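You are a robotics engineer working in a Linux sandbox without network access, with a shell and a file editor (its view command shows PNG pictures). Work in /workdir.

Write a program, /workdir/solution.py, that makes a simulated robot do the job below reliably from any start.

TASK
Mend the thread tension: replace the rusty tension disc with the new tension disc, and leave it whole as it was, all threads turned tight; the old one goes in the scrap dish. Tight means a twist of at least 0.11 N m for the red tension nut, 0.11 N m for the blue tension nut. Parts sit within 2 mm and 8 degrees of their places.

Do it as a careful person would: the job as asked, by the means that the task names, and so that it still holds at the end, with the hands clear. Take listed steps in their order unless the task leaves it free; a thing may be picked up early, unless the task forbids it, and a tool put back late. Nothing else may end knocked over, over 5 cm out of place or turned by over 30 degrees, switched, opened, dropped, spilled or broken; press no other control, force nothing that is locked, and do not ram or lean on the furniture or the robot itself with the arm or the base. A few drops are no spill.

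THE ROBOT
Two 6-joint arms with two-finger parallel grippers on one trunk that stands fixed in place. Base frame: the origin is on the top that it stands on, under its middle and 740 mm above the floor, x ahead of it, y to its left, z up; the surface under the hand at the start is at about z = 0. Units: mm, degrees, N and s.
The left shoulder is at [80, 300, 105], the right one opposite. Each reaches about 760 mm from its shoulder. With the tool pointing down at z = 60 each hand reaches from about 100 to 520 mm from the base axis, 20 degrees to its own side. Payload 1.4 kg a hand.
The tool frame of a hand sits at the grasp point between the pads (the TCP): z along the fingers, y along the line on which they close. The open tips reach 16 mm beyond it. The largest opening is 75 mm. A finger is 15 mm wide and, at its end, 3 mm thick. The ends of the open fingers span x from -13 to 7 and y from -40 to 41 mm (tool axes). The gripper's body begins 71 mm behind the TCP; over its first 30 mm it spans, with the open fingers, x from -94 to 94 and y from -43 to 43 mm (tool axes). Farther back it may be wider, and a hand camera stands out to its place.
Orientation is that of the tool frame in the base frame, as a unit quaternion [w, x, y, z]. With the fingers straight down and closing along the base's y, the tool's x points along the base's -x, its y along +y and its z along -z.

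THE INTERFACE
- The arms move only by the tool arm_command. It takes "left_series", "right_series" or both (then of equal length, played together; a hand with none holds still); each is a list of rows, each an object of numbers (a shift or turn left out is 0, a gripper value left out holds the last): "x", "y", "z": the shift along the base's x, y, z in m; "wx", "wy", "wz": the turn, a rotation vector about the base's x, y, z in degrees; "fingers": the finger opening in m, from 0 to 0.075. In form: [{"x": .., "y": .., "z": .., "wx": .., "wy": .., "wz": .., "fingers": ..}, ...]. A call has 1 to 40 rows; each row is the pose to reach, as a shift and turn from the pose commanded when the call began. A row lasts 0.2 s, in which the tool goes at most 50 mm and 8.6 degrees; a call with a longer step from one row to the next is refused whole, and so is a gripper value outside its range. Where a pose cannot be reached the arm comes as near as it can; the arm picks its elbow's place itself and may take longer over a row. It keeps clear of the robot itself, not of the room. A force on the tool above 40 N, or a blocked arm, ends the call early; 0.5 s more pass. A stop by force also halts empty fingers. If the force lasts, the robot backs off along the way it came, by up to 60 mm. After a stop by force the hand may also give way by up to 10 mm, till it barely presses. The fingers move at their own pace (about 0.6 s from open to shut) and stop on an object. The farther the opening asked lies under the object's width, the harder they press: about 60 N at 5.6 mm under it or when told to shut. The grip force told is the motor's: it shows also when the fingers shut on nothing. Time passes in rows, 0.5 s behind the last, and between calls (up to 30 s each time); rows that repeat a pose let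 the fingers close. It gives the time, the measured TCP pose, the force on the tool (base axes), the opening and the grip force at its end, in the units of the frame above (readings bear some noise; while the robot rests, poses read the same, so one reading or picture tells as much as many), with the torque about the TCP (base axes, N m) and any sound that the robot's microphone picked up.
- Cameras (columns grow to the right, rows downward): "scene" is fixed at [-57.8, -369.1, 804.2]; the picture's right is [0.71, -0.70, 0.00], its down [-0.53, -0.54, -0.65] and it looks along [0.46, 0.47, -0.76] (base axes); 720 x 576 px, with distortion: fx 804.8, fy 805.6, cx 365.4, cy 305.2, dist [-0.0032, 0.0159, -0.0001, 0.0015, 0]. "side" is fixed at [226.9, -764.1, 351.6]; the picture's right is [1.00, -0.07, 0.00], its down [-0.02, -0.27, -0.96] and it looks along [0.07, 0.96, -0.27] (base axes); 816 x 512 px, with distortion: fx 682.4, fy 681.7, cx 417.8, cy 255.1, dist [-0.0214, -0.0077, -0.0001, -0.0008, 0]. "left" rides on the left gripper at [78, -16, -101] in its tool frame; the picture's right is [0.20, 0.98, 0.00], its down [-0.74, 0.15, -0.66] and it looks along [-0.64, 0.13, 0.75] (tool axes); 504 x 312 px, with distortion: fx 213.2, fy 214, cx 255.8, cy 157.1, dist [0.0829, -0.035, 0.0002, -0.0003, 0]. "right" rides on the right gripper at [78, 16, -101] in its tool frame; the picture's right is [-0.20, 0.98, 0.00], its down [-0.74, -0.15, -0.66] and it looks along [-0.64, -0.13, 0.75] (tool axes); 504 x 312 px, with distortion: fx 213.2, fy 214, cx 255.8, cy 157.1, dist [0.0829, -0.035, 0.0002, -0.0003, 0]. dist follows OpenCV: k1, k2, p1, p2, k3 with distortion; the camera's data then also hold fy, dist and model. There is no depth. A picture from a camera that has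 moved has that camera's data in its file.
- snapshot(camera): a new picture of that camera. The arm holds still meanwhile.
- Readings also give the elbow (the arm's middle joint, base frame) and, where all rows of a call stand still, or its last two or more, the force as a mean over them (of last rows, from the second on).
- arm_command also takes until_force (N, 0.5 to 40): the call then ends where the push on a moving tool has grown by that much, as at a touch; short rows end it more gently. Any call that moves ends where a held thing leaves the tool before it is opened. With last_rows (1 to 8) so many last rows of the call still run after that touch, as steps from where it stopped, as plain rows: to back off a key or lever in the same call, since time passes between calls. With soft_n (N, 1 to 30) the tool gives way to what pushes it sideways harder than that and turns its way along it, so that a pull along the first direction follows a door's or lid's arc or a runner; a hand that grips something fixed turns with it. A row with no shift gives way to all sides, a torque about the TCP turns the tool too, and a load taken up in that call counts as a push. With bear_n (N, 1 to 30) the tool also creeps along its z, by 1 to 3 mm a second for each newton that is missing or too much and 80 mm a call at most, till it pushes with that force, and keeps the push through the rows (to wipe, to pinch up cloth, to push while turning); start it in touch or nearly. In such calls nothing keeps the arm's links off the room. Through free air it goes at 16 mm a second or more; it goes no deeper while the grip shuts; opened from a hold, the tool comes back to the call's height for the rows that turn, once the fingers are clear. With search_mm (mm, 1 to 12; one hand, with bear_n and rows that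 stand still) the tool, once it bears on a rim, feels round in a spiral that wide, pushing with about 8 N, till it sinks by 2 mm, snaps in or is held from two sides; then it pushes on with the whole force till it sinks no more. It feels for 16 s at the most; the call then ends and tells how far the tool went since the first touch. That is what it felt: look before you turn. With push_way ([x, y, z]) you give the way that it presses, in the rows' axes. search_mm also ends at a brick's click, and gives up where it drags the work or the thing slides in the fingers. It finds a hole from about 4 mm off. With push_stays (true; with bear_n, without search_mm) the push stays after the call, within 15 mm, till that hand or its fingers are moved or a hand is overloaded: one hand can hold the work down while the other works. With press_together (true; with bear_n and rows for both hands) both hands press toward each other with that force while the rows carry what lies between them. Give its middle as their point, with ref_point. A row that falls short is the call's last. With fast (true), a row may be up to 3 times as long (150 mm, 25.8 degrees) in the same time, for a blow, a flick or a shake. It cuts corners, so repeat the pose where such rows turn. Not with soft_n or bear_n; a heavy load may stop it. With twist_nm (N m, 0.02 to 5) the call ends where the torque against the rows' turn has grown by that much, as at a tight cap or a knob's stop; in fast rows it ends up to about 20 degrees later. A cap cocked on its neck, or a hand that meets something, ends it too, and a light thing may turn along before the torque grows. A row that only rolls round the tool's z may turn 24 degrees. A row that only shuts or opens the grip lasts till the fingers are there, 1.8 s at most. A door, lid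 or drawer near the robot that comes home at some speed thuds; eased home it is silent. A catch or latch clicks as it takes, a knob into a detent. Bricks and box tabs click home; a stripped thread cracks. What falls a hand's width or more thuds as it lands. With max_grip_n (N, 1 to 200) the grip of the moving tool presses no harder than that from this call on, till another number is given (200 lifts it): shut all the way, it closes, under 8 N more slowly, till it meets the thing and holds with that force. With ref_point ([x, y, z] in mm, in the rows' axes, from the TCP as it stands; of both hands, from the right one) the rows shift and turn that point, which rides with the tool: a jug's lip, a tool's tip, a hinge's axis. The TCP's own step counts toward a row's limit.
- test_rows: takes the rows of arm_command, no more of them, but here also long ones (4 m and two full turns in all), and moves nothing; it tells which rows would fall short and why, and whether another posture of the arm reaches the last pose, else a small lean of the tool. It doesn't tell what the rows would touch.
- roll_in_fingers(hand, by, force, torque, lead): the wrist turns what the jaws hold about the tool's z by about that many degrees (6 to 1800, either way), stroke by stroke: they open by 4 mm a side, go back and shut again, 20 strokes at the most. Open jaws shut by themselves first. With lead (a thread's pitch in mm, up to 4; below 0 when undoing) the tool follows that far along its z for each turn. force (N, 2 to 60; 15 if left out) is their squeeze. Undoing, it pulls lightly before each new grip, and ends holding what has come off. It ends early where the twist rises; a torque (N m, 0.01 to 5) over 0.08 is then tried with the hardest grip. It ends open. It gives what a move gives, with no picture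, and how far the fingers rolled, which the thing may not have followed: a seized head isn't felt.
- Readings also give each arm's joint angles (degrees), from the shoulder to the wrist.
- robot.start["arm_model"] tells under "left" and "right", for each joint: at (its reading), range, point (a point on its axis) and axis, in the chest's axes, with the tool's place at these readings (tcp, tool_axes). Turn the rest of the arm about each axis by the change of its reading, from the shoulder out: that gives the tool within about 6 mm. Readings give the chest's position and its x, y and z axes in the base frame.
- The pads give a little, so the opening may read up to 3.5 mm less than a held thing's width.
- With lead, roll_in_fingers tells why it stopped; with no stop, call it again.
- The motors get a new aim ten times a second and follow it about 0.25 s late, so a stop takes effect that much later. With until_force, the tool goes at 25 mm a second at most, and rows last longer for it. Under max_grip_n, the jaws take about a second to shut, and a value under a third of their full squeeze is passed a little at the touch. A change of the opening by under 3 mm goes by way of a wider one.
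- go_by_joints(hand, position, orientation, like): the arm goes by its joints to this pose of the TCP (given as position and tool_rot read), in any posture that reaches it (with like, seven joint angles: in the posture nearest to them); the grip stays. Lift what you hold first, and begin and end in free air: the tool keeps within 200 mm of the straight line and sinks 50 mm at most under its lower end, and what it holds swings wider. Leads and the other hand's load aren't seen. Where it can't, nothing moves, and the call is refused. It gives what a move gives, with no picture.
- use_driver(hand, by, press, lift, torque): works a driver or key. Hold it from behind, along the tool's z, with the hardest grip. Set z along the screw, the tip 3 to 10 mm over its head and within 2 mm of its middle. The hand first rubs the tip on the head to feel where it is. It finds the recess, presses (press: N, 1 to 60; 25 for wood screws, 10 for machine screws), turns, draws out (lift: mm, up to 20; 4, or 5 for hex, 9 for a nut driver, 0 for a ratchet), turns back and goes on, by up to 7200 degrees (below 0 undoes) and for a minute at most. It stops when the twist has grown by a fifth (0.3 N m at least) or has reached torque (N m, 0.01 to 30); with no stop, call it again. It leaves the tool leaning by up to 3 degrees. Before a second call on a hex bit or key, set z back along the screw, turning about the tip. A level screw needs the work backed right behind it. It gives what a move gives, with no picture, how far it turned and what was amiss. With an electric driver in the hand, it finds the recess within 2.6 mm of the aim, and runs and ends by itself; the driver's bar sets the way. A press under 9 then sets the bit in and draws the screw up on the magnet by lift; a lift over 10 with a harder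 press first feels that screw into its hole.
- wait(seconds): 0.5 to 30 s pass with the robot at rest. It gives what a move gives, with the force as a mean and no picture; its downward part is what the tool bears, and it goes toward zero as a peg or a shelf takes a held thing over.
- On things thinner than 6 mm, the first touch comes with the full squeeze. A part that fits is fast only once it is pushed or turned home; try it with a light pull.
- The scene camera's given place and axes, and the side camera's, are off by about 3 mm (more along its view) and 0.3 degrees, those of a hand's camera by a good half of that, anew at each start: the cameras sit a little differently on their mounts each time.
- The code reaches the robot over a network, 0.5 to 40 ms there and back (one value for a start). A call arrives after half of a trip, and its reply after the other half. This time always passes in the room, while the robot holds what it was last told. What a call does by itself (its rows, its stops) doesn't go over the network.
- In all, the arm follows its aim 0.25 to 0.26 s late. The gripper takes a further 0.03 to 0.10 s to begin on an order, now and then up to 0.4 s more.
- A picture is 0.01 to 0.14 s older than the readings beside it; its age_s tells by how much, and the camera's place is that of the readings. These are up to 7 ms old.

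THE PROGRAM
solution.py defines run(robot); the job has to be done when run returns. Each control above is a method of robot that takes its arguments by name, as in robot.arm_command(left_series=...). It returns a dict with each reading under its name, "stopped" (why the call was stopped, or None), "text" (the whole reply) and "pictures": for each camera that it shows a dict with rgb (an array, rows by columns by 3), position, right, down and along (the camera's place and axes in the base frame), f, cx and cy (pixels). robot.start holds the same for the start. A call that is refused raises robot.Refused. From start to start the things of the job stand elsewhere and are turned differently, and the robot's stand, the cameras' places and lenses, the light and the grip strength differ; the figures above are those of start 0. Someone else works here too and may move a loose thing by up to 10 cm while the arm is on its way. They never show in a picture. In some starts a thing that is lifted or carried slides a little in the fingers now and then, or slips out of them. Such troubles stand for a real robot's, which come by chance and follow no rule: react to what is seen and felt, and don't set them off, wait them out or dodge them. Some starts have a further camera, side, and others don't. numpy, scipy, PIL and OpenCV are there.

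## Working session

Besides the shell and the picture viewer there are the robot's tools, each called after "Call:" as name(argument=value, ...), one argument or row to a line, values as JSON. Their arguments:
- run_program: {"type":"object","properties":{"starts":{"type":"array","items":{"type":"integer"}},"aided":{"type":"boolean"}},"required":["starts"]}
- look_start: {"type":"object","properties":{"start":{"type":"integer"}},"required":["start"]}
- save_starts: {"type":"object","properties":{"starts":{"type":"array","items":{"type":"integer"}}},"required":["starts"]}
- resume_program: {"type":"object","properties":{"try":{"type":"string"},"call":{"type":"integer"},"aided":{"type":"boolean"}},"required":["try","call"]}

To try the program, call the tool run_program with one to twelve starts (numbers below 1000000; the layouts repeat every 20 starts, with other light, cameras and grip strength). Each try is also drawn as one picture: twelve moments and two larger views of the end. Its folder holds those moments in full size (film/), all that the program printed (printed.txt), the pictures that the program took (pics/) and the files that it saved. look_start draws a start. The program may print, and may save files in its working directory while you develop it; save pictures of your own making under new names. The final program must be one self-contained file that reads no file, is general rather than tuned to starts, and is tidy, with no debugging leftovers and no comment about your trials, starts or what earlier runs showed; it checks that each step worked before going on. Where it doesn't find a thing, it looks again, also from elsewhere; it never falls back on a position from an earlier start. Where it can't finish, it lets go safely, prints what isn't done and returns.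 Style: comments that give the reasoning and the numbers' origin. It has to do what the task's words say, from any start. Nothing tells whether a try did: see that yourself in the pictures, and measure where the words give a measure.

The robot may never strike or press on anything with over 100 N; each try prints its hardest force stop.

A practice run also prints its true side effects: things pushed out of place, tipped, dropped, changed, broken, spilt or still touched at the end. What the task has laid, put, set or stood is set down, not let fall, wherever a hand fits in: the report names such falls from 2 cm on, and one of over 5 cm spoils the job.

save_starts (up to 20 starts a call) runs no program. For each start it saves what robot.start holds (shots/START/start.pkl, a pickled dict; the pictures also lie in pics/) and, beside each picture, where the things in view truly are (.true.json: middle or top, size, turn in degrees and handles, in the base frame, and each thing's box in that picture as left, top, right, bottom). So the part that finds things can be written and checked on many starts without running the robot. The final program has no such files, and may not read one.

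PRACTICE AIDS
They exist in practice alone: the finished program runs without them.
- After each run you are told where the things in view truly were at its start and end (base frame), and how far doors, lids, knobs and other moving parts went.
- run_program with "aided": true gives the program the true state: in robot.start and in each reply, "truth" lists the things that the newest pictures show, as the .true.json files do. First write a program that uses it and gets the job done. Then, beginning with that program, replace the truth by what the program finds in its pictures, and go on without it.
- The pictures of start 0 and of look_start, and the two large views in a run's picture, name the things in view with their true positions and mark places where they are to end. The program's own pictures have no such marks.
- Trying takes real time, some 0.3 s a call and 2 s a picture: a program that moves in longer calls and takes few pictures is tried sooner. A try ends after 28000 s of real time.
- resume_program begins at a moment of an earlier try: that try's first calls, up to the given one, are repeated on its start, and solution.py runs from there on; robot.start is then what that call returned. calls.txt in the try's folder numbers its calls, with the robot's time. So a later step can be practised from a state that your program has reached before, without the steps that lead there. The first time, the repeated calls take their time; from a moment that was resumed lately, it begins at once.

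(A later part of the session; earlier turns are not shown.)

```bash
cd /workdir && sed -n 1,420p src/b_vision.py
```

```text
# ---------------------------------------------------------------- outlines
# An outline is a row of points on a thing's silhouette, each with its tangent
# and its outward direction. Sizes were measured in calibrated pictures, as the
# edges appear there (rounded corners make them a little smaller than drawn).

# Weights of R, G and B that make the inside of an outline the brighter side.
BRIGHT, DARK = (0.33, 0.34, 0.33), (0, -1, 0)
RED, BLUE = (1, -1, 0), (-1, 0, 1)
WOOD, WOOD_ON_GREEN = (1, 0, -1), (1, -0.5, -0.5)

# Block frame: x from the red post to the blue one, origin on the table.
RED_POST, BLUE_POST = np.array([-45.0, 0.0]), np.array([45.0, 0.0])
RED_DOT, BLUE_DOT = np.array([-45.0, -28.0]), np.array([45.0, -28.0])
DOT_Z, NUT_Z = 29.3, 101.0
# Tray frame: two rows of four pegs, 60 mm by 70 mm apart.
PEGS = [np.array([x, y]) for y in (-35.0, 35.0) for x in (-90.0, -30.0, 30.0, 90.0)]
TIP = 15.05                  # the fingers' flat ends, along the tool's z


def circle(centre, radius, count):
    angle = (np.arange(count) + 0.5) * 2 * np.pi / count
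    out = np.c_[np.cos(angle), np.sin(angle)]
    return centre + radius * out, out


def rectangle(half_x, half_y, corner, apart, rounded=False):
    """Points about so far apart; sharp corners are left out."""
    points, outs = [], []
    along_x = np.linspace(-1, 1, int(2 * half_x / apart)) * (half_x - corner - 1)
    along_y = np.linspace(-1, 1, int(2 * half_y / apart)) * (half_y - corner - 1)
    for side in (1, -1):
        points += [(x, side * half_y) for x in along_x] + [(side * half_x, y) for y in along_y]
        outs += [(0, side)] * len(along_x) + [(side, 0)] * len(along_y)
    if rounded:
        arc, out = circle(np.zeros(2), corner, 24)
        points += list(arc + np.sign(out) * [half_x - corner, half_y - corner])
        outs += list(out)
    return np.array(points, float), np.array(outs, float)


def prism(shape, near_z, far_z, eye):
    """Seen from above, an upright prism ends at its foot on the near side, at its top beyond."""
    points, out = shape
    near = ((eye[:2] - points) * out).sum(1) > 0
    zero = np.zeros(len(points))
    return (np.c_[points, np.where(near, near_z, far_z)],
            np.c_[-out[:, 1], out[:, 0], zero], np.c_[out, zero])


def flanks(centre, radius, low, high, eye, count):
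    """The two upright silhouette lines of a cylinder."""
    to_eye = eye[:2] - centre
    spread = np.arccos(min(1.0, radius / length(to_eye)))
    angle = np.repeat(np.arctan2(to_eye[1], to_eye[0]) + np.array([spread, -spread]), count)
    out = np.c_[np.cos(angle), np.sin(angle), 0 * angle]
    z = np.tile(low + (high - low) * (np.arange(count) + 0.5) / count, 2)
    return np.c_[centre + radius * out[:, :2], z], np.tile(UP, (2 * count, 1)), out


def in_line_of_sight(points, eye, centre, radius, low, high):
    """Which points have this upright cylinder before or behind them."""
    ray = eye - points
    ends = np.sort(np.clip((np.array([[low], [high]]) - points[:, 2]) / ray[:, 2], -1e3, 1), 0)
    nearest = ((centre - points[:, :2]) * ray[:, :2]).sum(1) / (ray[:, :2] ** 2).sum(1)
    along = np.clip(nearest, ends[0], ends[1])[:, None]
    return np.linalg.norm(points[:, :2] + along * ray[:, :2] - centre, axis=1) < radius


class Outlines:
    """All outline points of a thing that are clear of its own other bodies."""

    def __init__(self, lines, bodies, eye):
        # lines: (kind, colour weights, outline, index of the body it belongs to)
        counts = [len(line[2][0]) for line in lines]
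        points, tangents, outs = (np.vstack([line[2][i] for line in lines]) for i in range(3))
        kinds, weights, owners = (np.repeat([line[i] for line in lines], counts, 0) for i in (0, 1, 3))
        clear = np.ones(len(points), bool)
        for index, body in enumerate(bodies):
            clear &= (owners == index) | ~in_line_of_sight(points, eye, *body)
        self.points, self.tangents, self.outs = points[clear], tangents[clear], outs[clear]
        self.kinds, self.weights = kinds[clear], weights[clear]


def block_outlines(eye, red_nut_on):
    lines = [("plate", BRIGHT, prism(rectangle(87.9, 37.85, 12.3, 4, True), 22.0, 28.0, eye), -1)]
    bodies = []
    for post, dot, colour in ((RED_POST, RED_DOT, RED), (BLUE_POST, BLUE_DOT, BLUE)):
        lines.append(("dot", colour, prism(circle(dot, 4.62, 20), DOT_Z, DOT_Z, eye), -1))
        # The stack, the wire thread guide behind it, and the nut.
        bodies += [(post, 17.5, 28, 75), (post, 12, 75, 93), (post + [0, 30], 5, 28, 58),
                   (post, 13.5, 92, 107)]
        if red_nut_on or colour is BLUE:
            own = len(bodies) - 1
            lines += [("nut", colour, prism(circle(post, 12.04, 36), 95.9, 105.7, eye), own),
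                      ("nut", colour, flanks(post, 12.04, 95.9, 105.7, eye, 3), own)]
    return Outlines(lines, bodies, eye)


def tray_outlines(eye, taken):
    points, out = rectangle(124.85, 69.95, 3, 2.5)
    lines = [(kind, WOOD_ON_GREEN, prism((points[own], out[own]), 0.7, 9.05, eye), -1)
             for kind, own in (("end", out[:, 0] != 0), ("side", out[:, 1] != 0))]
    bodies = []
    for index, peg in enumerate(PEGS):
        own = len(bodies)
        bodies.append((peg, 9, 6, 20))
        if index in taken:
            bodies.append((peg, 17.5, 19, 20 + max(12, taken[index])))
            continue
        bodies.append((peg, 3.8, 20, 32))
        lines += [("peg", WOOD, prism(circle(peg, 7.4, 20), 6.35, 19.25, eye), own),
                  ("peg", WOOD, flanks(peg, 7.4, 6.35, 19.25, eye, 4), own),
                  ("pin", WOOD, prism(circle(peg, 2.23, 10), 19.25, 30.3, eye), own + 1)]
    return Outlines(lines, bodies, eye)


def finger_outlines(opening):
    """Tool frame. Per edge: its ends (y counted from the pad), points, outward direction."""
    edges = [((-28.79, 0.82, -12), (-8.39, 0.09, 11), 14, (-0.8, 0, 0.6)),
             ((-3, 0.25, TIP), (4, 0.25, TIP), 6, (0, 0, 1)),
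             ((6.07, 0.6, TIP), (6.07, 1.4, TIP), 3, (0.7, 0, 0.7)),
             ((6.8, 2.9, 13), (6.9, 6.56, -8), 14, (0, 1, 0))]
    lines = []
    for mirror in np.array([[1, 1, 1], [1, -1, 1]]):
        for first, last, count, out in edges:
            points = (np.linspace(first, last, count) + [0, opening / 2, 0]) * mirror
            tangent = (points[-1] - points[0]) / length(points[-1] - points[0])
            outline = points, np.tile(tangent, (count, 1)), np.tile(out * mirror, (count, 1))
            lines.append(("finger", DARK, outline, -1))
    return Outlines(lines, [], None)


def finger_hulls(opening):
    """Corners of the convex pieces of the two fingers, in the tool frame."""
    pieces = ([(6, 0, 15), (-4, 0, 15), (7, 3, 14), (7, 6.5, -8), (-29, 0, -12)],
              [(7, 6.5, -8), (-29, 0, -12), (-50, 0, -42), (10, 0, -72), (10, 22, -50), (10, 23, -72)])
    return [(np.array(piece) + [0, opening / 2, 0]) * [1, side, 1]
            for piece in pieces for side in (1, -1)]


# ---------------------------------------------------------------- pictures

class Picture:
    """A picture of the hand's camera, with its colour cast taken out."""

    def __init__(self, data):
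        self.data = data
        rgb = data["rgb"].astype(np.float32)
        # The gripper's body is neutral grey and always fills the bottom middle.
        grey = np.median(rgb[285:305, 170:290].reshape(-1, 3), 0)
        self.rgb = rgb * (grey.mean() / grey)
        self.height, self.width = rgb.shape[:2]
        self.covered = np.zeros(rgb.shape[:2], np.uint8)
        self.covered[240:, 90:440] = 1

    def pixels(self, points):
        """Pixels of points given in the camera's axes."""
        k1, k2, p1, p2 = self.data["dist"][:4]
        depth = np.maximum(points[..., 2], 1e-3)
        x, y = points[..., 0] / depth, points[..., 1] / depth
        r2 = np.minimum(x * x + y * y, 2.5)       # the lens model holds only inside the picture
        scale = 1 + k1 * r2 + k2 * r2 * r2
        u = x * scale + 2 * p1 * x * y + p2 * (r2 + 2 * x * x)
        v = y * scale + p1 * (r2 + 2 * y * y) + 2 * p2 * x * y
        return np.stack([self.data["cx"] + self.data["f"] * u, self.data["cy"] + self.data["fy"] * v], -1)

    def on_plane(self, pixel, camera, z):
        """Where a pixel's ray meets the level plane z."""
        data = self.data
        lens = np.array([[data["f"], 0, data["cx"]], [0, data["fy"], data["cy"]], [0, 0, 1]])
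        flat = cv2.undistortPoints(np.array([[pixel]], float), lens, np.array(data["dist"]))[0, 0]
        eye, axes = camera
        ray = axes @ np.r_[flat, 1]
        return eye + ray * (z - eye[2]) / min(ray[2], -1e-3)

    def cover(self, points):
        """Mark the hull of these points (camera axes) as hiding what lies behind."""
        hull = cv2.convexHull(np.round(self.pixels(points)).astype(np.int32))
        cv2.fillConvexPoly(self.covered, hull, 1)
        cv2.polylines(self.covered, [hull], True, 1, 7)

    def shows(self, points, pixels, behind_fingers=True):
        u, v = pixels[..., 0], pixels[..., 1]
        inside = ((points[..., 2] > 20) & (u > 4) & (u < self.width - 5) & (v > 4) & (v < self.height - 5))
        if behind_fingers:
            inside &= self.covered[np.clip(v, 0, self.height - 1).astype(int),
                                   np.clip(u, 0, self.width - 1).astype(int)] == 0
        return inside

    def sample(self, pixels, image=None):
        pixels = np.clip(pixels, -10, 1000).astype(np.float32)
        return cv2.remap(self.rgb if image is None else image, pixels[..., 0], pixels[..., 1],
                         cv2.INTER_LINEAR, borderMode=cv2.BORDER_REPLICATE)

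    def mask(self, colour):
        """Pixels of one of the job's plain colours, by ratios that shading leaves alone."""
        r, g, b = np.moveaxis(cv2.GaussianBlur(self.rgb, (0, 0), 0.8), -1, 0) + 5
        found = {"red": (r > 1.9 * g) & (r > 1.9 * b) & (g < 1.35 * b),
                 "blue": (b > 1.4 * r) & (b > 1.2 * g),
                 "wood": (r > 1.4 * b) & (r - g > 0.25 * (r - b)) & (r - g < 0.65 * (r - b)),
                 "green": (g > 1.12 * r) & (g > 1.08 * b)}[colour]
        return (found & (self.covered == 0)).astype(np.uint8)

    def from_above(self, image, camera, z, grid):
        """An image laid onto the plane z at the grid's x and y; zero where it shows nothing."""
        eye, axes = camera
        points = (np.dstack([grid, np.full(grid.shape[:2], z)]) - eye) @ axes
        pixels = self.pixels(points)
        return self.sample(pixels, image.astype(np.float32)) * self.shows(points, pixels)

    def edges(self, outlines, camera, reach, behind_fingers=True):
        """Seek each outline point's edge along its normal, up to reach pixels either way.

        Gives which points are in view, the edges' pixels, the normals, and the
        steps in colour (zero where there is no edge).
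        """
        eye, axes = camera
        points = (outlines.points - eye) @ axes
        pixels = self.pixels(points)
        along = self.pixels(points + 0.1 * outlines.tangents @ axes) - pixels
        along /= np.maximum(np.linalg.norm(along, axis=1), 1e-9)[:, None]
        normals = np.c_[along[:, 1], -along[:, 0]]
        outward = self.pixels(points + 0.1 * outlines.outs @ axes) - pixels
        normals *= np.sign((normals * outward).sum(1))[:, None]
        seen = self.shows(points, pixels, behind_fingers)

        steps = np.arange(-reach - 2, reach + 2.01, 0.5)
        line = pixels[:, None] + steps[None, :, None] * normals[:, None]
        colours = sum(self.sample(line + side * along[:, None]) for side in (-0.8, 0, 0.8)) / 3
        value = (colours * outlines.weights[:, None]).sum(-1)
        drop = (value[:, :-4] + value[:, 1:-3] - value[:, 3:-1] - value[:, 4:]) / 2
        steps = steps[2:-2]
        nearness = 1 - 0.3 * (steps[1:-1] / (reach + 1)) ** 2
        best, rows = np.argmax(drop[:, 1:-1] * nearness, 1) + 1, np.arange(len(drop))
        before, peak, after = (drop[rows, best + i] for i in (-1, 0, 1))
        bend = np.minimum(before - 2 * peak + after, -1e-6)
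        offsets = steps[best] + 0.5 * np.clip(0.5 * (before - after) / bend, -1, 1)
        found = seen & (peak > 5) & (peak >= before) & (peak >= after)     # grain stays under 5
        return seen, pixels + offsets[:, None] * normals, normals, peak * found


# ---------------------------------------------------------------- first guesses

CELL = 2.5
TABLE_GRID = np.dstack(np.meshgrid(np.arange(0, 560, CELL), np.arange(-420, 620, CELL), indexing="ij"))


def guess_block(picture, camera):
    """Poses (x, y, yaw) that put a red and a blue blob on the nuts or the dots, best first."""
    marks = {}
    for colour, post, dot in (("red", RED_POST, RED_DOT), ("blue", BLUE_POST, BLUE_DOT)):
        marks[colour] = []
        _, _, stats, centres = cv2.connectedComponentsWithStats(picture.mask(colour))
        for area, centre in zip(stats[1:, 4], centres[1:]):
            for own, z, face in ((post, NUT_Z, 560.0), (dot, DOT_Z, 55.0)):      # mm^2 seen aslant
                place = picture.on_plane(centre, camera, z)
                depth = (place - camera[0]) @ camera[1][:, 2]
                misfit = abs(np.log(area * (depth / picture.data["f"]) ** 2 / face))
                if misfit < 1 and area > 8:
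                    marks[colour].append((own, place[:2], misfit))
    guesses = []
    for red_own, red, red_misfit in marks["red"]:
        for blue_own, blue, blue_misfit in marks["blue"]:
            stretch = abs(length(blue - red) - length(blue_own - red_own))
            if stretch < 20:             # a camera 6 degrees off stretches the pair that much
                yaw = heading(blue - red) - heading(blue_own - red_own)
                middle = (red + blue) / 2 - turn(yaw * UP)[:2, :2] @ (red_own + blue_own) / 2
                misfit = stretch / 10 + red_misfit + blue_misfit + 2 * (red_own[1] != blue_own[1])
                guesses.append((misfit, np.r_[middle, (yaw + 270) % 360 - 270]))
    return [pose for _, pose in sorted(guesses, key=lambda guess: guess[0])[:4]]


def guess_tray(picture, camera):
    """Poses that lay the rim and pegs on wood colour, and the floor on no table green."""
    wood = cv2.GaussianBlur(picture.from_above(picture.mask("wood"), camera, 11, TABLE_GRID), (0, 0), 1.5)
    green = picture.from_above(picture.mask("green"), camera, 11, TABLE_GRID)
    if wood.sum() * CELL ** 2 < 1200:           # less than a third of the rim
        return []
    span = np.arange(-150, 151, CELL)
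    patch = np.dstack(np.meshgrid(span, span, indexing="ij"))
    guesses = []
    for yaw in range(-180, 0, 4):               # the tray looks the same after half a turn
        own = patch @ turn(yaw * UP)[:2, :2]
        edge = np.maximum(np.abs(own[..., 0]) - 122, np.abs(own[..., 1]) - 67)
        pegs = np.min([np.linalg.norm(own - peg, axis=-1) for peg in PEGS], 0)
        wooden = ((np.abs(edge) < 5) | (pegs < 10)).astype(np.float32)
        score = (cv2.filter2D(wood, -1, wooden, borderType=cv2.BORDER_CONSTANT)
                 - 0.3 * cv2.filter2D(green, -1, (edge < -6).astype(np.float32), borderType=cv2.BORDER_CONSTANT))
        best = np.unravel_index(np.argmax(score), score.shape)
        guesses.append((-score[best], np.r_[TABLE_GRID[best], yaw]))
    return [pose for _, pose in sorted(guesses, key=lambda guess: guess[0])[:3]]


def find_dish(picture, camera):
    """Middle of the scrap dish, and the share of its face that shows red; None if there is none.

    Seen on the plane at half its height, the dish is a red box of some 130 by 115 mm.
    """
    red = picture.from_above(picture.mask("red"), camera, 15, TABLE_GRID)
    seen = picture.from_above(np.ones(picture.covered.shape), camera, 15, TABLE_GRID)
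    span = np.arange(-110, 111, CELL)
    patch = np.dstack(np.meshgrid(span, span, indexing="ij"))
    found = []
    for yaw in range(0, 180, 10):
        box = (np.abs(patch @ turn(yaw * UP)[:2, :2]) < [65, 57]).all(-1).astype(np.float32)
        # What stands before the dish is not red either, so that counts less than red does.
        score = cv2.filter2D(red - 0.3 * (seen - red), -1, box / box.sum(), borderType=cv2.BORDER_CONSTANT)
        best = np.unravel_index(np.argmax(cv2.GaussianBlur(score, (0, 0), 2)), score.shape)
        found.append((score[best], TABLE_GRID[best]))
    share, middle = max(found, key=lambda item: item[0])
    return (middle, share) if share > 0.3 else None


def rust_heights(picture, camera):
    """Heights at which rust colour shows on the side of the red post's stack (block frame)."""
    eye, axes = camera
    angles = np.radians(heading(eye[:2] - RED_POST) + np.linspace(-40, 40, 15))
    heights = np.arange(50, 96, 0.5)
    points = np.stack(np.broadcast_arrays(RED_POST[0] + 16 * np.cos(angles), RED_POST[1] + 16 * np.sin(angles),
                                          heights[:, None]), -1)
    r, g, _ = picture.sample(picture.pixels((points - eye) @ axes)).mean(1).T
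    rust = (r - g) / (r + g)                 # 0.15 to 0.3 on the disc, under 0.05 on steel and felt
    return heights[rust > max(0.08, 0.6 * rust.max())]


def bare_pegs(picture, camera):
    """For each peg in view, how much of its shoulder shows as wood (tray frame)."""
    eye, axes = camera
    shares = {}
    for index, peg in enumerate(PEGS):
        points = (np.c_[circle(peg, 5.8, 16)[0], np.full(16, 19.5)] - eye) @ axes
        pixels = picture.pixels(points)
        if picture.shows(points, pixels).all():
            shares[index] = picture.sample(pixels[None], picture.mask("wood").astype(np.float32)).mean()
    return shares


def rim_arcs(part):
    """Points, from the foot's middle along the tool's axes, and tangents of a part's far and near rim."""
    lower, upper = part.profile[:2]
    near = upper if part.name == "cup" else lower        # the cup's bright lip outdoes its foot
    points, tangents = [], []
    for (radius, height), angles in ((upper, np.linspace(120, 240, 19)), (near, np.linspace(-55, 55, 10))):
        cos, sin = np.cos(np.radians(angles)), np.sin(np.radians(angles))
        points.append(np.c_[radius * cos, radius * sin, np.full(len(cos), -height)])
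        tangents.append(np.c_[-sin, cos, 0 * cos])
    return np.vstack(points), np.vstack(tangents)


def find_held(picture, camera, part, foot):
    """How far a held part lies from where it is thought to be, along the tool's x."""
    eye, axes = camera
    points, tangents = rim_arcs(part)
    shifts = np.arange(-6, 6.01, 0.1)
    places = (points + foot + shifts[:, None, None] * [1, 0, 0] - eye) @ axes
    pixels = picture.pixels(places)
    along = picture.pixels(places + 0.1 * tangents @ axes) - pixels
    normals = along[..., ::-1] * [1, -1] / np.linalg.norm(along, axis=-1, keepdims=True)
    steps = np.linalg.norm(picture.sample(pixels + 0.8 * normals) - picture.sample(pixels - 0.8 * normals), axis=-1)
    return shifts[np.argmax(np.sqrt(steps).mean(1) - 0.04 * shifts ** 2)]


# ---------------------------------------------------------------- a part that has fallen
# A view is a picture with its camera. floor gives the height of what lies under points.

def find_change(earlier_views, views, floor, bodies, around):
    """Where, around a spot and apart from some cylinders, views differ most from earlier ones.

    An earlier view has two cameras: one lines it up by the tray, one by the block. Gives how much
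    of a part's size has changed (0 to 1), the spot, and from where that is seen.
    """
    def laid_out(picture, camera):
        channels = cv2.split(np.log(cv2.GaussianBlur(picture.rgb, (0, 0), 1) + 15))
        return np.dstack([picture.from_above(channel, camera, 10, TABLE_GRID) for channel in channels])

    points = np.dstack([TABLE_GRID, np.full(TABLE_GRID.shape[:2], 10.0)])
    votes, seen = [], 0.04
    for (earlier, cameras), (picture, camera) in zip(earlier_views, views):
        old, new = [laid_out(earlier, then) for then in cameras], laid_out(picture, camera)
        low, high = cv2.erode(np.min(old, 0), None), cv2.dilate(np.max(old, 0), None)
        # Only the table, the tray and the block count: taller things shift with the slightest step.
        table = cv2.dilate(earlier.from_above(earlier.mask("green"), cameras[0], 10, TABLE_GRID), None, iterations=2)
        counts = (np.minimum(low, cv2.erode(new, None))[..., 0] > 0) & (table + floor(points) > 0)
        new -= np.median((new - old[0])[counts], 0) if counts.any() else 0
        for body in bodies:
            counts[counts] = ~in_line_of_sight(points[counts], camera[0], *body)
        # A change is what lies outside the old colours of a cell's neighbours, by more than grain (3 %).
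        change = np.clip((np.maximum(new - high, low - new).max(-1) - 0.03) / 0.1, 0, 1)
        steepness = counts * unit(camera[0] - points)[..., 2] ** 4
        votes.append(steepness * change)
        seen = seen + steepness
    likely = 1 / (1 + (np.linalg.norm(points - around, axis=-1) / 280) ** 4)      # parts roll 200 mm or less
    votes = np.array([cv2.GaussianBlur(likely * vote / seen, (0, 0), 3).ravel() for vote in votes])
    best = np.argmax(votes.sum(0))
    eye = np.average([camera[0] for _, camera in views], 0, votes[:, best] + 1e-6)
    return votes[:, best].sum(), points.reshape(-1, 3)[best], eye


def part_outlines(part, middles, axes, eye):
    """For many poses of a part: points on the edges that show, and tangents as long as their share."""
    profile = np.array(part.profile) - [0, part.height / 2]
    sight = unit(eye - middles)
    top_shows = (axes * sight).sum(1) > 0
    middles, axes, side = middles[:, None], axes[:, None], unit(np.cross(axes, sight))[:, None]
    front = np.cross(side, axes)
    # The whole near rim, the front of the far one, the near end of the hole, and a hub under the foot.
    rings = [(np.where(top_shows, 1, 0), np.arange(0, 360, 15), 1), (np.where(top_shows, 0, 1), np.arange(-81, 82, 18), 1),
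             (np.where(top_shows, 3, 2), np.arange(0, 360, 36), HOLE)]
    rings += [([4], np.arange(0, 360, 20), ~top_shows[:, None, None])] * (len(profile) > 4)
    points, tangents = [], []
    for index, angles, shows in rings:
        radius, height = profile[index].T[..., None, None]
        cos, sin = np.cos(np.radians(angles))[:, None], np.sin(np.radians(angles))[:, None]
        points.append(middles + height * axes + radius * (cos * front + sin * side))
        tangents.append((cos * side - sin * front) * radius * np.radians(angles[1] - angles[0]) * shows)
    for flank in (side, -side):
        line = np.stack([flank[:, 0], axes[:, 0]], 1)
        points.append(middles + np.linspace(profile[0], profile[1], 7)[1:-1] @ line)
        tangents.append(np.tile((profile[1] - profile[0]) / 5, (5, 1)) @ line)
```

```bash
cd /workdir && sed -n 420,500p src/b_vision.py; cat src/c_arm.py
```

```text
        tangents.append(np.tile((profile[1] - profile[0]) / 5, (5, 1)) @ line)
    return np.concatenate(points, 1), np.concatenate(tangents, 1)


def slopes(picture, blur):
    """Products xx, xy and yy of the picture's colour gradients, in logarithms, so that shade matters little."""
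    image = np.log(cv2.GaussianBlur(picture.rgb, (0, 0), blur) + 40)
    x, y = (cv2.Sobel(image, -1, *order, scale=blur / 8) for order in ((1, 0), (0, 1)))
    return np.dstack([(x * x).sum(-1), (x * y).sum(-1), (y * y).sum(-1)])


def edge_match(part, middles, axes, views, images):
    """For many poses of a part, the share of its outline that has a clear edge running along it."""
    matched, total = 0, 1e-6
    for (picture, (eye, camera_axes)), image in zip(views, images):
        points, tangents = part_outlines(part, middles, axes, eye)
        points = (points - eye) @ camera_axes
        pixels = picture.pixels(points)
        along = picture.pixels(points + 0.1 * tangents @ camera_axes) - pixels
        weights = 10 * np.linalg.norm(along, axis=-1) * picture.shows(points, pixels)
        u, v = np.moveaxis(unit(along), -1, 0)
        xx, xy, yy = np.moveaxis(picture.sample(pixels, image), -1, 0)
        lengthwise = np.maximum(xx * u * u + 2 * xy * u * v + yy * v * v, 0)
        edge = np.maximum(np.sqrt(np.maximum(xx + yy - lengthwise, 0)) - AL * np.sqrt(lengthwise), 0)
        matched, total = matched + (weights * edge ** EP / (edge ** EP + SAT ** EP)).sum(1), total + weights.sum(1)
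    return matched / total * (total / np.median(total)) ** PW


def reach_down(part, axes):
    """How far below its middle a part ends, for each way its axis (foot to top) may point."""
    radius, height = (np.array(part.profile) - [0, part.height / 2]).T
    return (radius * np.linalg.norm(axes[..., :2], axis=-1, keepdims=True) - height * axes[..., 2:]).max(-1)


def at_rest(part, axes):
    """The nearest axes with which a part can lie on a level floor: on either end or, if tall, on its side."""
    (low_radius, low), (high_radius, high) = part.profile[:2]
    rests = np.array([1, -1] + [(high_radius - low_radius) / (high - low)] * (high - low > 6))
    z = rests[np.argmin(np.abs(np.arcsin(axes[..., 2:]) - np.arcsin(rests)), -1)][..., None]
    return unit(axes * [1, 1, 0] + [1e-6, 0, 0]) * np.sqrt(1 - z ** 2) + z * UP


def locate(part, views, floor, near, eye):
    """Middle, axis and edge match of a part that lies about on the line from the eye through a spot.

    Poses of all kinds are varied at random, ever less and on ever sharper pictures, and the best
    are kept. Every second one is at rest and counts for more: the others need something to lean on.
    """
    random = np.random.default_rng(0)
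    ray = (eye - near) / (eye - near)[2]
    middles = near + ray * random.uniform(-12, 25, (120, 50, 1)) + random.normal(size=(120, 50, 3)) * [6, 6, 0]
    axes = np.tile(unit(random.normal(size=(120, 1, 3))), (1, 50, 1))
    for blur, keep, step in ((3, 120, 3), (2, 120, 1.5), (1.2, 60, 1), (1.2, 20, 0.7),
                             (1, 12, 0.5), (0.7, 8, 0.3), (0.7, 8, 0.2), (0.7, 1, 0)):
        axes[:, ::2] = at_rest(part, axes[:, ::2])
        middles[..., 2] = np.maximum(middles[..., 2], floor(middles) + reach_down(part, axes) - 1)
        aside = np.linalg.norm(middles - near - ray * (middles - near)[..., 2:], axis=-1)
        scores = edge_match(part, middles.reshape(-1, 3), axes.reshape(-1, 3), views,
                            [slopes(picture, blur) for picture, _ in views]).reshape(aside.shape)
        scores /= 1 + (aside / 25) ** 4
        scores[:, ::2] *= BONUS
        families = np.argsort(-scores.max(1))[:keep]
        best = families, scores[families].argmax(1)
        middles, axes = middles[best][:, None], axes[best][:, None]
        if 0.2 < step < 1:       # turned over, it shows nearly the same rims: try both
            rims = part.profile[0][1] + part.profile[1][1] - part.height
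            middles, axes = np.vstack([middles, middles + rims * axes]), np.vstack([axes, -axes])
        spread = step * random.normal(size=(2, len(axes), 50, 3))
        spread[:, :, :2] = 0
        middles, axes = middles + spread[0], unit(axes + spread[1] / 12)
    return middles[0, 0], axes[0, 0], scores.max()
_E=lambda k,d:float(__import__('os').environ.get(k,d))
BONUS,HOLE,EP,SAT,PW,AL=_E('BONUS',1.06),_E('HOLE',1),_E('EP',1),_E('SAT',.08),_E('PW',0),_E('AL',1.5)

# ---------------------------------------------------------------- the arm, as its motors read it

# Half the width of each joint's friction band in degrees, from stepping it to and fro.
FRICTION = np.array([0.3, 0.7, 0.5, 0.45, 0.3, 0.4])
# A dying shake, in friction bands, leaves every joint in the middle of its band.
SHAKE = (2.4, -2.1, 1.8, -1.5, 1.2, -0.9, 0.6, -0.3, 0)


class Arm:
    """Kinematics and rows of one arm."""

    def __init__(self, robot, side):
        self.robot, self.side = robot, side
        model = robot.start["arm_model"][side]
        self.real = [i for i, (low, high) in enumerate(model["range"]) if high > low]
        chest, axes = np.array(robot.start["chest position"]), np.array(robot.start["chest axes"])
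        self.home = np.array(model["at"])[self.real]
        self.limits = np.array(model["range"])[self.real]
        self.points = np.array(model["point"])[self.real] @ axes + chest
        self.axes = np.array(model["axis"])[self.real] @ axes
        self.axes /= np.linalg.norm(self.axes, axis=1)[:, None]
        self.home_pose = (np.array(model["tcp"]) @ axes + chest,
                          Rotation.from_matrix(axes.T @ np.array(model["tool_axes"]).T).as_matrix())
        self.take(robot.start)
        self.aim = self.joints.copy()          # where the arm is meant to be
        self.command = self.joints.copy()      # what it is told, to get it there
        self.way = np.zeros(6)                 # which way each joint went last, -1 to 1
        self.stops = []                        # (joints, way, command - joints) in free air
        self.in_step = True                    # whether the command is known
        self.empty_under = -1                  # an opening under this means that the load is gone

    def forward(self, joints):
        """TCP, tool axes, and the Jacobian (mm and degrees per degree)."""
        rotation, shift, points, axes = np.eye(3), np.zeros(3), [], []
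        for point, axis, angle in zip(self.points, self.axes, joints - self.home):
            points.append(rotation @ point + shift)
            axes.append(rotation @ axis)
            step = turn(axis * angle)
            shift = shift + rotation @ (point - step @ point)
            rotation = rotation @ step
        tcp, axes = rotation @ self.home_pose[0] + shift, np.array(axes)
        jacobian = np.vstack([np.radians(np.cross(axes, tcp - np.array(points))).T, axes.T])
        return tcp, rotation @ self.home_pose[1], jacobian

    def inverse(self, tcp, tool, near):
        """Joint angles for a pose, or None if it is too far away."""
        joints = np.array(near, float)
        for _ in range(50):
            place, axes, jacobian = self.forward(joints)
            error = np.r_[tcp - place, turn_of(tool @ axes.T)]
            if np.abs(error).max() < 0.005:
                return joints
            step = np.linalg.solve(jacobian.T @ jacobian + 1e-4 * np.eye(6), jacobian.T @ error)
            joints += step * min(1, 15 / np.abs(step).max())
        return None

    def take(self, reply):
        """Keep a reply's readings. The TCP reads finer than the joints, so they come from it."""
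        self.reply = reply
        w, x, y, z = reply[self.side + "_tool_rot"]
        coarse = np.array(reply[self.side + "_joint angles"])[self.real]
        place, axes, jacobian = self.forward(coarse)
        error = np.r_[reply[self.side + "_position"] - place,
                      turn_of(Rotation.from_quat([x, y, z, w]).as_matrix() @ axes.T)]
        self.joints = coarse + np.linalg.solve(jacobian.T @ jacobian + 1e-3 * np.eye(6), jacobian.T @ error)
        self.opening = reply[self.side + "_opening"]
        self.grip = reply[self.side + "_finger_force"]
        self.force = np.array(reply[self.side + "_wrist_force"])

    def leads(self, postures, ways):
        """How far the command must lie beyond each posture: the sag, and the friction the way each
        joint goes. Both change smoothly with posture, so they are regressed on the stops so far."""
        leads = ways * FRICTION
        if self.stops:
            at, went, lead = map(np.array, zip(*self.stops[-150:]))
            near = np.exp(-cdist(np.vstack([at, postures]), at, "sqeuclidean") / (2 * 50 ** 2))
            for joint in range(6):
                # Spreads in degrees: sag 0.5 + 0.6 by posture, friction 0.2 + 0.1, a stop's own 0.1 to 0.16.
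                both = np.outer(np.r_[went[:, joint], ways[:, joint]], went[:, joint])
                kernel = 0.5 ** 2 + 0.6 ** 2 * near + both * (0.2 ** 2 + 0.1 ** 2 * near)
                scatter = np.diag((0.1 + 0.06 * np.abs(went[:, joint])) ** 2)
                leads[:, joint] += kernel[len(at):] @ np.linalg.solve(
                    kernel[:len(at)] + scatter, lead[:, joint] - went[:, joint] * FRICTION[joint])
        return leads

    def split(self, commands, scale):
        """Put in more rows where a step comes near a row's limits of 50 mm and 8.6 degrees."""
        rows = [self.command]
        for command in commands:
            (first, first_axes, _), (last, last_axes, _) = self.forward(rows[-1]), self.forward(command)
            size = max(length(last - first) / 44, length(turn_of(last_axes @ first_axes.T)) / 7.8) / scale
            rows += list(np.linspace(rows[-1], command, int(size) + 2)[1:])
        return rows[1:]

    def play(self, path, opening=None, shake=(), free=True, **options):
        """Go through joint angles, one set a row, then shake. False if a call ended early.

        With free, the move ends in free air, so that where it ends tells about sag and friction.
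        """
        ways = [self.way]
        for before, joints in zip([self.aim] + path, path):
            ways.append(np.clip(ways[-1] + 8 * (joints - before), -1, 1))
        postures = np.array(path + path[-1:] * len(shake))
        ways = np.array(ways[1:] + [np.zeros(6)] * len(shake))
        commands = postures + self.leads(postures, ways)
        commands[len(path):] += np.outer(shake, FRICTION)
        commands = self.split(commands, 3 if options.get("fast") else 1)
        for first in range(0, len(commands), 40):
            origin, origin_axes, _ = self.forward(self.command)
            rows = []
            for command in commands[first:first + 40]:
                tcp, axes, _ = self.forward(command)
                values = np.r_[(tcp - origin) / 1000, turn_of(axes @ origin_axes.T)]
                rows.append(dict(zip(("x", "y", "z", "wx", "wy", "wz"), map(float, values))))
                if opening is not None:
                    rows[-1]["fingers"] = float(opening) / 1000
            self.take(self.robot.arm_command(**{self.side + "_series": rows}, **options))
            slipped = self.opening < self.empty_under
            if slipped or self.reply["stopped"] or any("out of reach" in key for key in self.reply):
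                self.way, self.in_step = np.zeros(6), False
                self.reckon_command()
                if slipped:
                    raise Lost("a part has slipped out of the fingers")
                return False
            self.command = command
        self.aim, self.way = postures[-1], ways[-1]
        if free and self.in_step:
            self.stops.append((self.joints, self.way, self.command - self.joints))
        elif free:
            self.reckon_command()
            self.in_step = len(shake) > 0
        return True

    def reckon_command(self):
        """After a stop the robot has changed the command by itself: reckon it from the readings."""
        self.aim = self.joints.copy()
        self.command = self.aim + self.leads(self.aim[None], self.way[None])[0]

    def swing(self, joints, **options):
        """Turn all joints evenly to these angles, 3 degrees a row (under 35 mm at full stretch)."""
        count = int(np.abs(joints - self.aim).max() / 3) + 1
        return self.play(list(np.linspace(self.aim, joints, count + 1)[1:]), **options)
```

```bash
cd /workdir && cat src/d_hand.py
```

```text
# ---------------------------------------------------------------- the hand, where it truly is

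# The left camera on its mount, in the tool frame (task sheet, to more digits from the pictures' data).
MOUNT_PLACE = np.array([77.73, -16.25, -101.82])
MOUNT_AXES = turn([-34.340, -27.958, 74.724])

# The filter's state: what the joints' readings are off by, how three joints sag under the arm's
# weight, a shift and turn of the tool that these do not explain, the camera's seat on its mount,
# and x, y and yaw of the block and of the tray.
OFFSET, SAG, REST, SEAT = slice(0, 6), slice(6, 9), slice(9, 15), slice(15, 21)
PLACE = {"block": slice(21, 24), "tray": slice(24, 27)}
REST_SPREAD = np.array([0.7] * 3 + [0.25] * 3)      # mm, degrees: left over when many views are fitted
SPREAD = np.r_[2, 1.5, 1.5, 3, 3, 2, [0.7] * 3, REST_SPREAD, [1.5] * 3, [0.15] * 3, [30, 30, 15] * 2]
PEG_SEAT, PIN_TOP, TRAY_FLOOR, DISH_FLOOR = 20.0, 31.4, 6.2, 4.0
SLABS = (("block", (100, 50), 22), ("block", (88, 38), 28), ("tray", (122, 67), TRAY_FLOOR))      # half sizes, top
EDGE_NOISE = 0.45            # pixels: three times an edge's scatter, as neighbours err alike


class Hand:
    """The left hand. A Kalman filter over its pictures tells where it and the things truly are."""

    def __init__(self, robot):
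        self.robot, self.arm = robot, Arm(robot, "left")
        self.state = np.zeros(len(SPREAD))
        self.state[SAG] = -0.8, -0.3, -0.3
        self.covariance = np.diag(SPREAD ** 2)
        self.last_view = self.arm.joints
        self.known = set()           # things whose place the state holds
        self.red_nut_on = True
        self.taken = {}              # peg: height of what lies on it
        self.load = None             # corners of the held part, in the tool frame

    # -- poses

    def bend(self, joints, state):
        """True minus read joint angles. A joint's share in lifting the TCP stands for its load."""
        bend = state[OFFSET].copy()
        bend[1:4] += state[SAG] * self.arm.forward(joints)[2][2, 1:4] / 5
        return bend

    def pose(self, state=None, joints=None):
        state = self.state if state is None else state
        joints = self.arm.joints if joints is None else joints
        tcp, tool, _ = self.arm.forward(joints + self.bend(joints, state))
        return tcp + state[REST][:3], turn(state[REST][3:]) @ tool

    def joints_for(self, tcp, tool, near=None):
        """Read joint angles for a true pose. Where the wrist would come within 3 degrees of its
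        end, or the elbow would straighten, the tool leans outward about the fingertips instead."""
        near = self.arm.aim if near is None else near
        rest = self.state[REST]
        tips = tcp + TIP * tool[:, 2] - rest[:3]
        outward = np.cross(tips - self.arm.points[0], UP)
        for lean in np.r_[0:12:0.5, 12:70:2]:
            leaning = turn(lean * outward / length(outward)) @ turn(-rest[3:]) @ tool
            joints = self.arm.inverse(tips - TIP * leaning[:, 2], leaning, near)
            if joints is not None:
                joints = joints - self.bend(joints - self.bend(joints, self.state), self.state)
                margin = np.minimum(joints - self.arm.limits[:, 0], self.arm.limits[:, 1] - joints)
                if margin.min() > 3 and margin[2] > 20:
                    return joints
        raise Trouble("a place is out of the arm's reach")

    def mount(self, state=None):
        seat = (self.state if state is None else state)[SEAT]
        return MOUNT_PLACE + seat[:3], MOUNT_AXES @ turn(seat[3:])

    def camera(self, frame=None, state=None):
        """The camera's place and axes: in the base frame, a thing's, or that of the "fingers"."""
        state = self.state if state is None else state
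        eye, axes = self.mount(state)
        if frame == "fingers":
            return eye, axes
        tcp, tool = self.pose(state)
        eye, axes = tcp + tool @ eye, tool @ axes
        if frame is None:
            return eye, axes
        x, y, yaw = state[PLACE[frame]]
        back = turn(-yaw * UP)
        return back @ (eye - [x, y, 0]), back @ axes

    def point(self, thing, own, z):
        """A point of the block or the tray, in the base frame."""
        x, y, yaw = self.state[PLACE[thing]]
        return turn(yaw * UP) @ np.r_[own, z] + [x, y, 0]

    def from_thing(self, thing, camera):
        """A camera given in the frame of the block or the tray, in the base frame."""
        eye, axes = camera
        return self.point(thing, eye[:2], eye[2]), turn(self.state[PLACE[thing]][2] * UP) @ axes

    def within(self, thing, points):
        """Points of the base frame, as x and y on the block or the tray."""
        x, y, yaw = self.state[PLACE[thing]]
        return (points[..., :2] - [x, y]) @ turn(yaw * UP)[:2, :2]

    def floor(self, points):
        """Height of the block, the tray or the table under points of the base frame."""
        return np.max([top * (np.abs(self.within(thing, points)) < half).all(-1) for thing, half, top in SLABS], 0)

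    # -- looking

    def snap(self):
        picture = Picture(self.robot.snapshot(camera="left")["pictures"]["left"])
        eye, axes = self.mount()
        for hull in finger_hulls(self.arm.opening) + ([] if self.load is None else [self.load]):
            picture.cover((hull - eye) @ axes)
        # The unexplained rest is new after some 25 degrees of travel, and a little so at every view.
        keep = 0.96 * np.exp(-length(self.arm.joints - self.last_view) / 25)
        self.last_view = self.arm.joints
        self.state[REST] *= keep
        self.covariance[REST] *= keep
        self.covariance[:, REST] *= keep
        self.covariance[REST, REST] += np.diag((1 - keep ** 2) * REST_SPREAD ** 2)
        for place in PLACE.values():         # neither block nor tray is fixed to the table
            self.covariance[place, place] += 0.1 ** 2 * np.eye(3)
        return picture

    def view(self):
        """Take a picture and follow whatever shows in it. Gives it with its camera."""
        picture = self.snap()
        for thing in sorted(self.known):
            self.track(picture, thing)
        return picture, self.camera()

    def outlines(self, thing, eye):
        if thing == "fingers":
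            return finger_outlines(self.arm.opening)
        return block_outlines(eye, self.red_nut_on) if thing == "block" else tray_outlines(eye, self.taken)

    def fit(self, picture, thing, prior, covariance, reaches):
        """Pull a thing's outlines onto the picture's edges.

        Gives the share of its visible points that then lie on an edge, those
        points, and the new state and covariance.
        """
        state, size = prior.copy(), len(prior)
        certainty = np.linalg.inv(covariance)
        for reach in reaches:
            eye, axes = self.camera(thing, state)
            moved = [self.camera(thing, state + step) for step in 0.01 * np.eye(size)]
            camera_by_state = np.array([np.r_[(e - eye) @ axes, np.radians(turn_of(axes.T @ a))]
                                        for e, a in moved]).T / 0.01
            outlines = self.outlines(thing, eye)
            seen, edges, normals, steps = picture.edges(outlines, (eye, axes), reach, thing != "fingers")
            found = steps > 0
            if found.sum() < 25:
                return 0.0, outlines.points[:0], prior, covariance
            points, normals = (outlines.points[found] - eye) @ axes, normals[found]
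            pixels = picture.pixels(points)
            gaps = ((edges[found] - pixels) * normals).sum(1)
            slope = np.stack([((picture.pixels(points + step) - pixels) * normals).sum(1) / 0.01
                              for step in 0.01 * np.eye(3)], 1)
            # Blur fattens or thins each kind of outline by some 0.2 pixels: one more unknown each.
            kinds = outlines.kinds[found][:, None] == np.unique(outlines.kinds[found])
            design = np.c_[np.c_[-slope, np.cross(slope, points)] @ camera_by_state, kinds]
            pull = np.r_[certainty @ (prior - state), np.zeros(kinds.shape[1])]
            left = gaps
            for scale in reach / np.array([2, 4, 6, 8]) + 0.1:       # stray edges count ever less
                weights = np.minimum(steps[found] / 20, 1) ** 2 / (1 + (left / scale) ** 2) / EDGE_NOISE ** 2
                normal = design.T @ (design * weights[:, None])
                normal[:size, :size] += certainty
                normal[size:, size:] += np.eye(kinds.shape[1]) / 0.2 ** 2
                change = np.linalg.solve(normal, design.T @ (weights * gaps) + pull)
                left = gaps - design @ change
            state = state + change[:size]
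        found[found] = np.abs(left) < 0.8
        # A thing shifted along its sides still fits there, so each kind of outline must fit in part.
        shares = [2 * found[own].mean() for own in seen & (outlines.kinds == np.unique(outlines.kinds)[:, None])
                  if own.sum() > 20]
        return min(shares + [found[seen].mean()]), outlines.points[found], state, np.linalg.inv(normal)[:size, :size]

    def track(self, picture, thing):
        """Update the state from a thing that is about where it was. False if it is not."""
        covariance = self.covariance.copy()
        for sigmas in (5, 10):
            share, points, state, after = self.fit(picture, thing, self.state, covariance, (7, 4, 2, 2))
            if share < 0.62 or len(points) < 35:         # a true fit has a share of 0.8 or more
                return False
            change = state - self.state
            if change @ np.linalg.solve(covariance, change) < sigmas ** 2:
                self.state, self.covariance = state, after
                return True
            if thing in PLACE:                           # the arm's errors do not explain it: it was nudged
                covariance[PLACE[thing], PLACE[thing]] += np.diag([5, 5, 2]) ** 2
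        return False

    def recognise(self, picture, thing):
        """Find a thing anywhere in the picture."""
        place = PLACE[thing]
        covariance = self.covariance.copy()
        covariance[place], covariance[:, place] = 0, 0
        covariance[place, place] = np.diag(SPREAD[place] ** 2)
        for guess in (guess_block if thing == "block" else guess_tray)(picture, self.camera()):
            prior = self.state.copy()
            prior[place] = guess
            share, points, state, after = self.fit(picture, thing, prior, covariance, (12, 10, 8, 6, 4, 3, 2, 2))
            # The tray's corners are all alike: it takes more than its width along a side, or both sides.
            if share > 0.72 and len(points) > 90 and (thing == "block" or any(np.ptp(points[:, :2], axis=0) > [150, 139])):
                self.state, self.covariance = state, after
                self.known.add(thing)
                return True
        return False

    # -- moving

    def line(self, tcp, tool, step):
        """Joint angles along the way to a pose, at most step mm and 7 degrees a row. The way
        curves round the arm's base, as a straight one might bring the camera too near it."""
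        origin, origin_tool = self.pose(joints=self.arm.aim)
        base = self.arm.points[0]
        sweep = (heading(tcp - base) - heading(origin - base) + 180) % 360 - 180
        back = turn(-sweep * UP)
        shift, swing = back @ (tcp - base) + base - origin, turn_of(back @ tool @ origin_tool.T)
        arc = np.radians(sweep) * max(length((end - base)[:2]) for end in (origin, tcp))
        count = int(max(np.hypot(length(shift), arc) / step, length(swing + sweep * UP) / 7)) + 1
        path = [self.arm.aim]
        for share in np.arange(1, count + 1) / count:
            about = turn(share * sweep * UP)
            path.append(self.joints_for(base + about @ (origin + share * shift - base),
                                        about @ turn(share * swing) @ origin_tool, path[-1]))
        return path[1:]

    def go(self, tcp, tool, step=30, **options):
        return self.arm.play(self.line(tcp, tool, step), **options)

    def roll(self, tcp, yaw, step=18, **options):
        """Turn the upright tool about itself to this yaw."""
        origin, tool = self.pose(joints=self.arm.aim)
        middle = heading(origin - self.arm.points[0])
        first = middle + (heading(-tool[:, 0]) - middle + 180) % 360 - 180
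        count = int(abs(yaw - first) / step) + 1
        path = [self.arm.aim]
        for share in np.arange(1, count + 1) / count:
            path.append(self.joints_for(origin + share * (tcp - origin), upright(first + share * (yaw - first)), path[-1]))
        return self.arm.play(path[1:], fast=step > 8, **options)

    def set_fingers(self, opening, **options):
        self.arm.play([self.arm.aim], opening=opening, free=False, **options)
```

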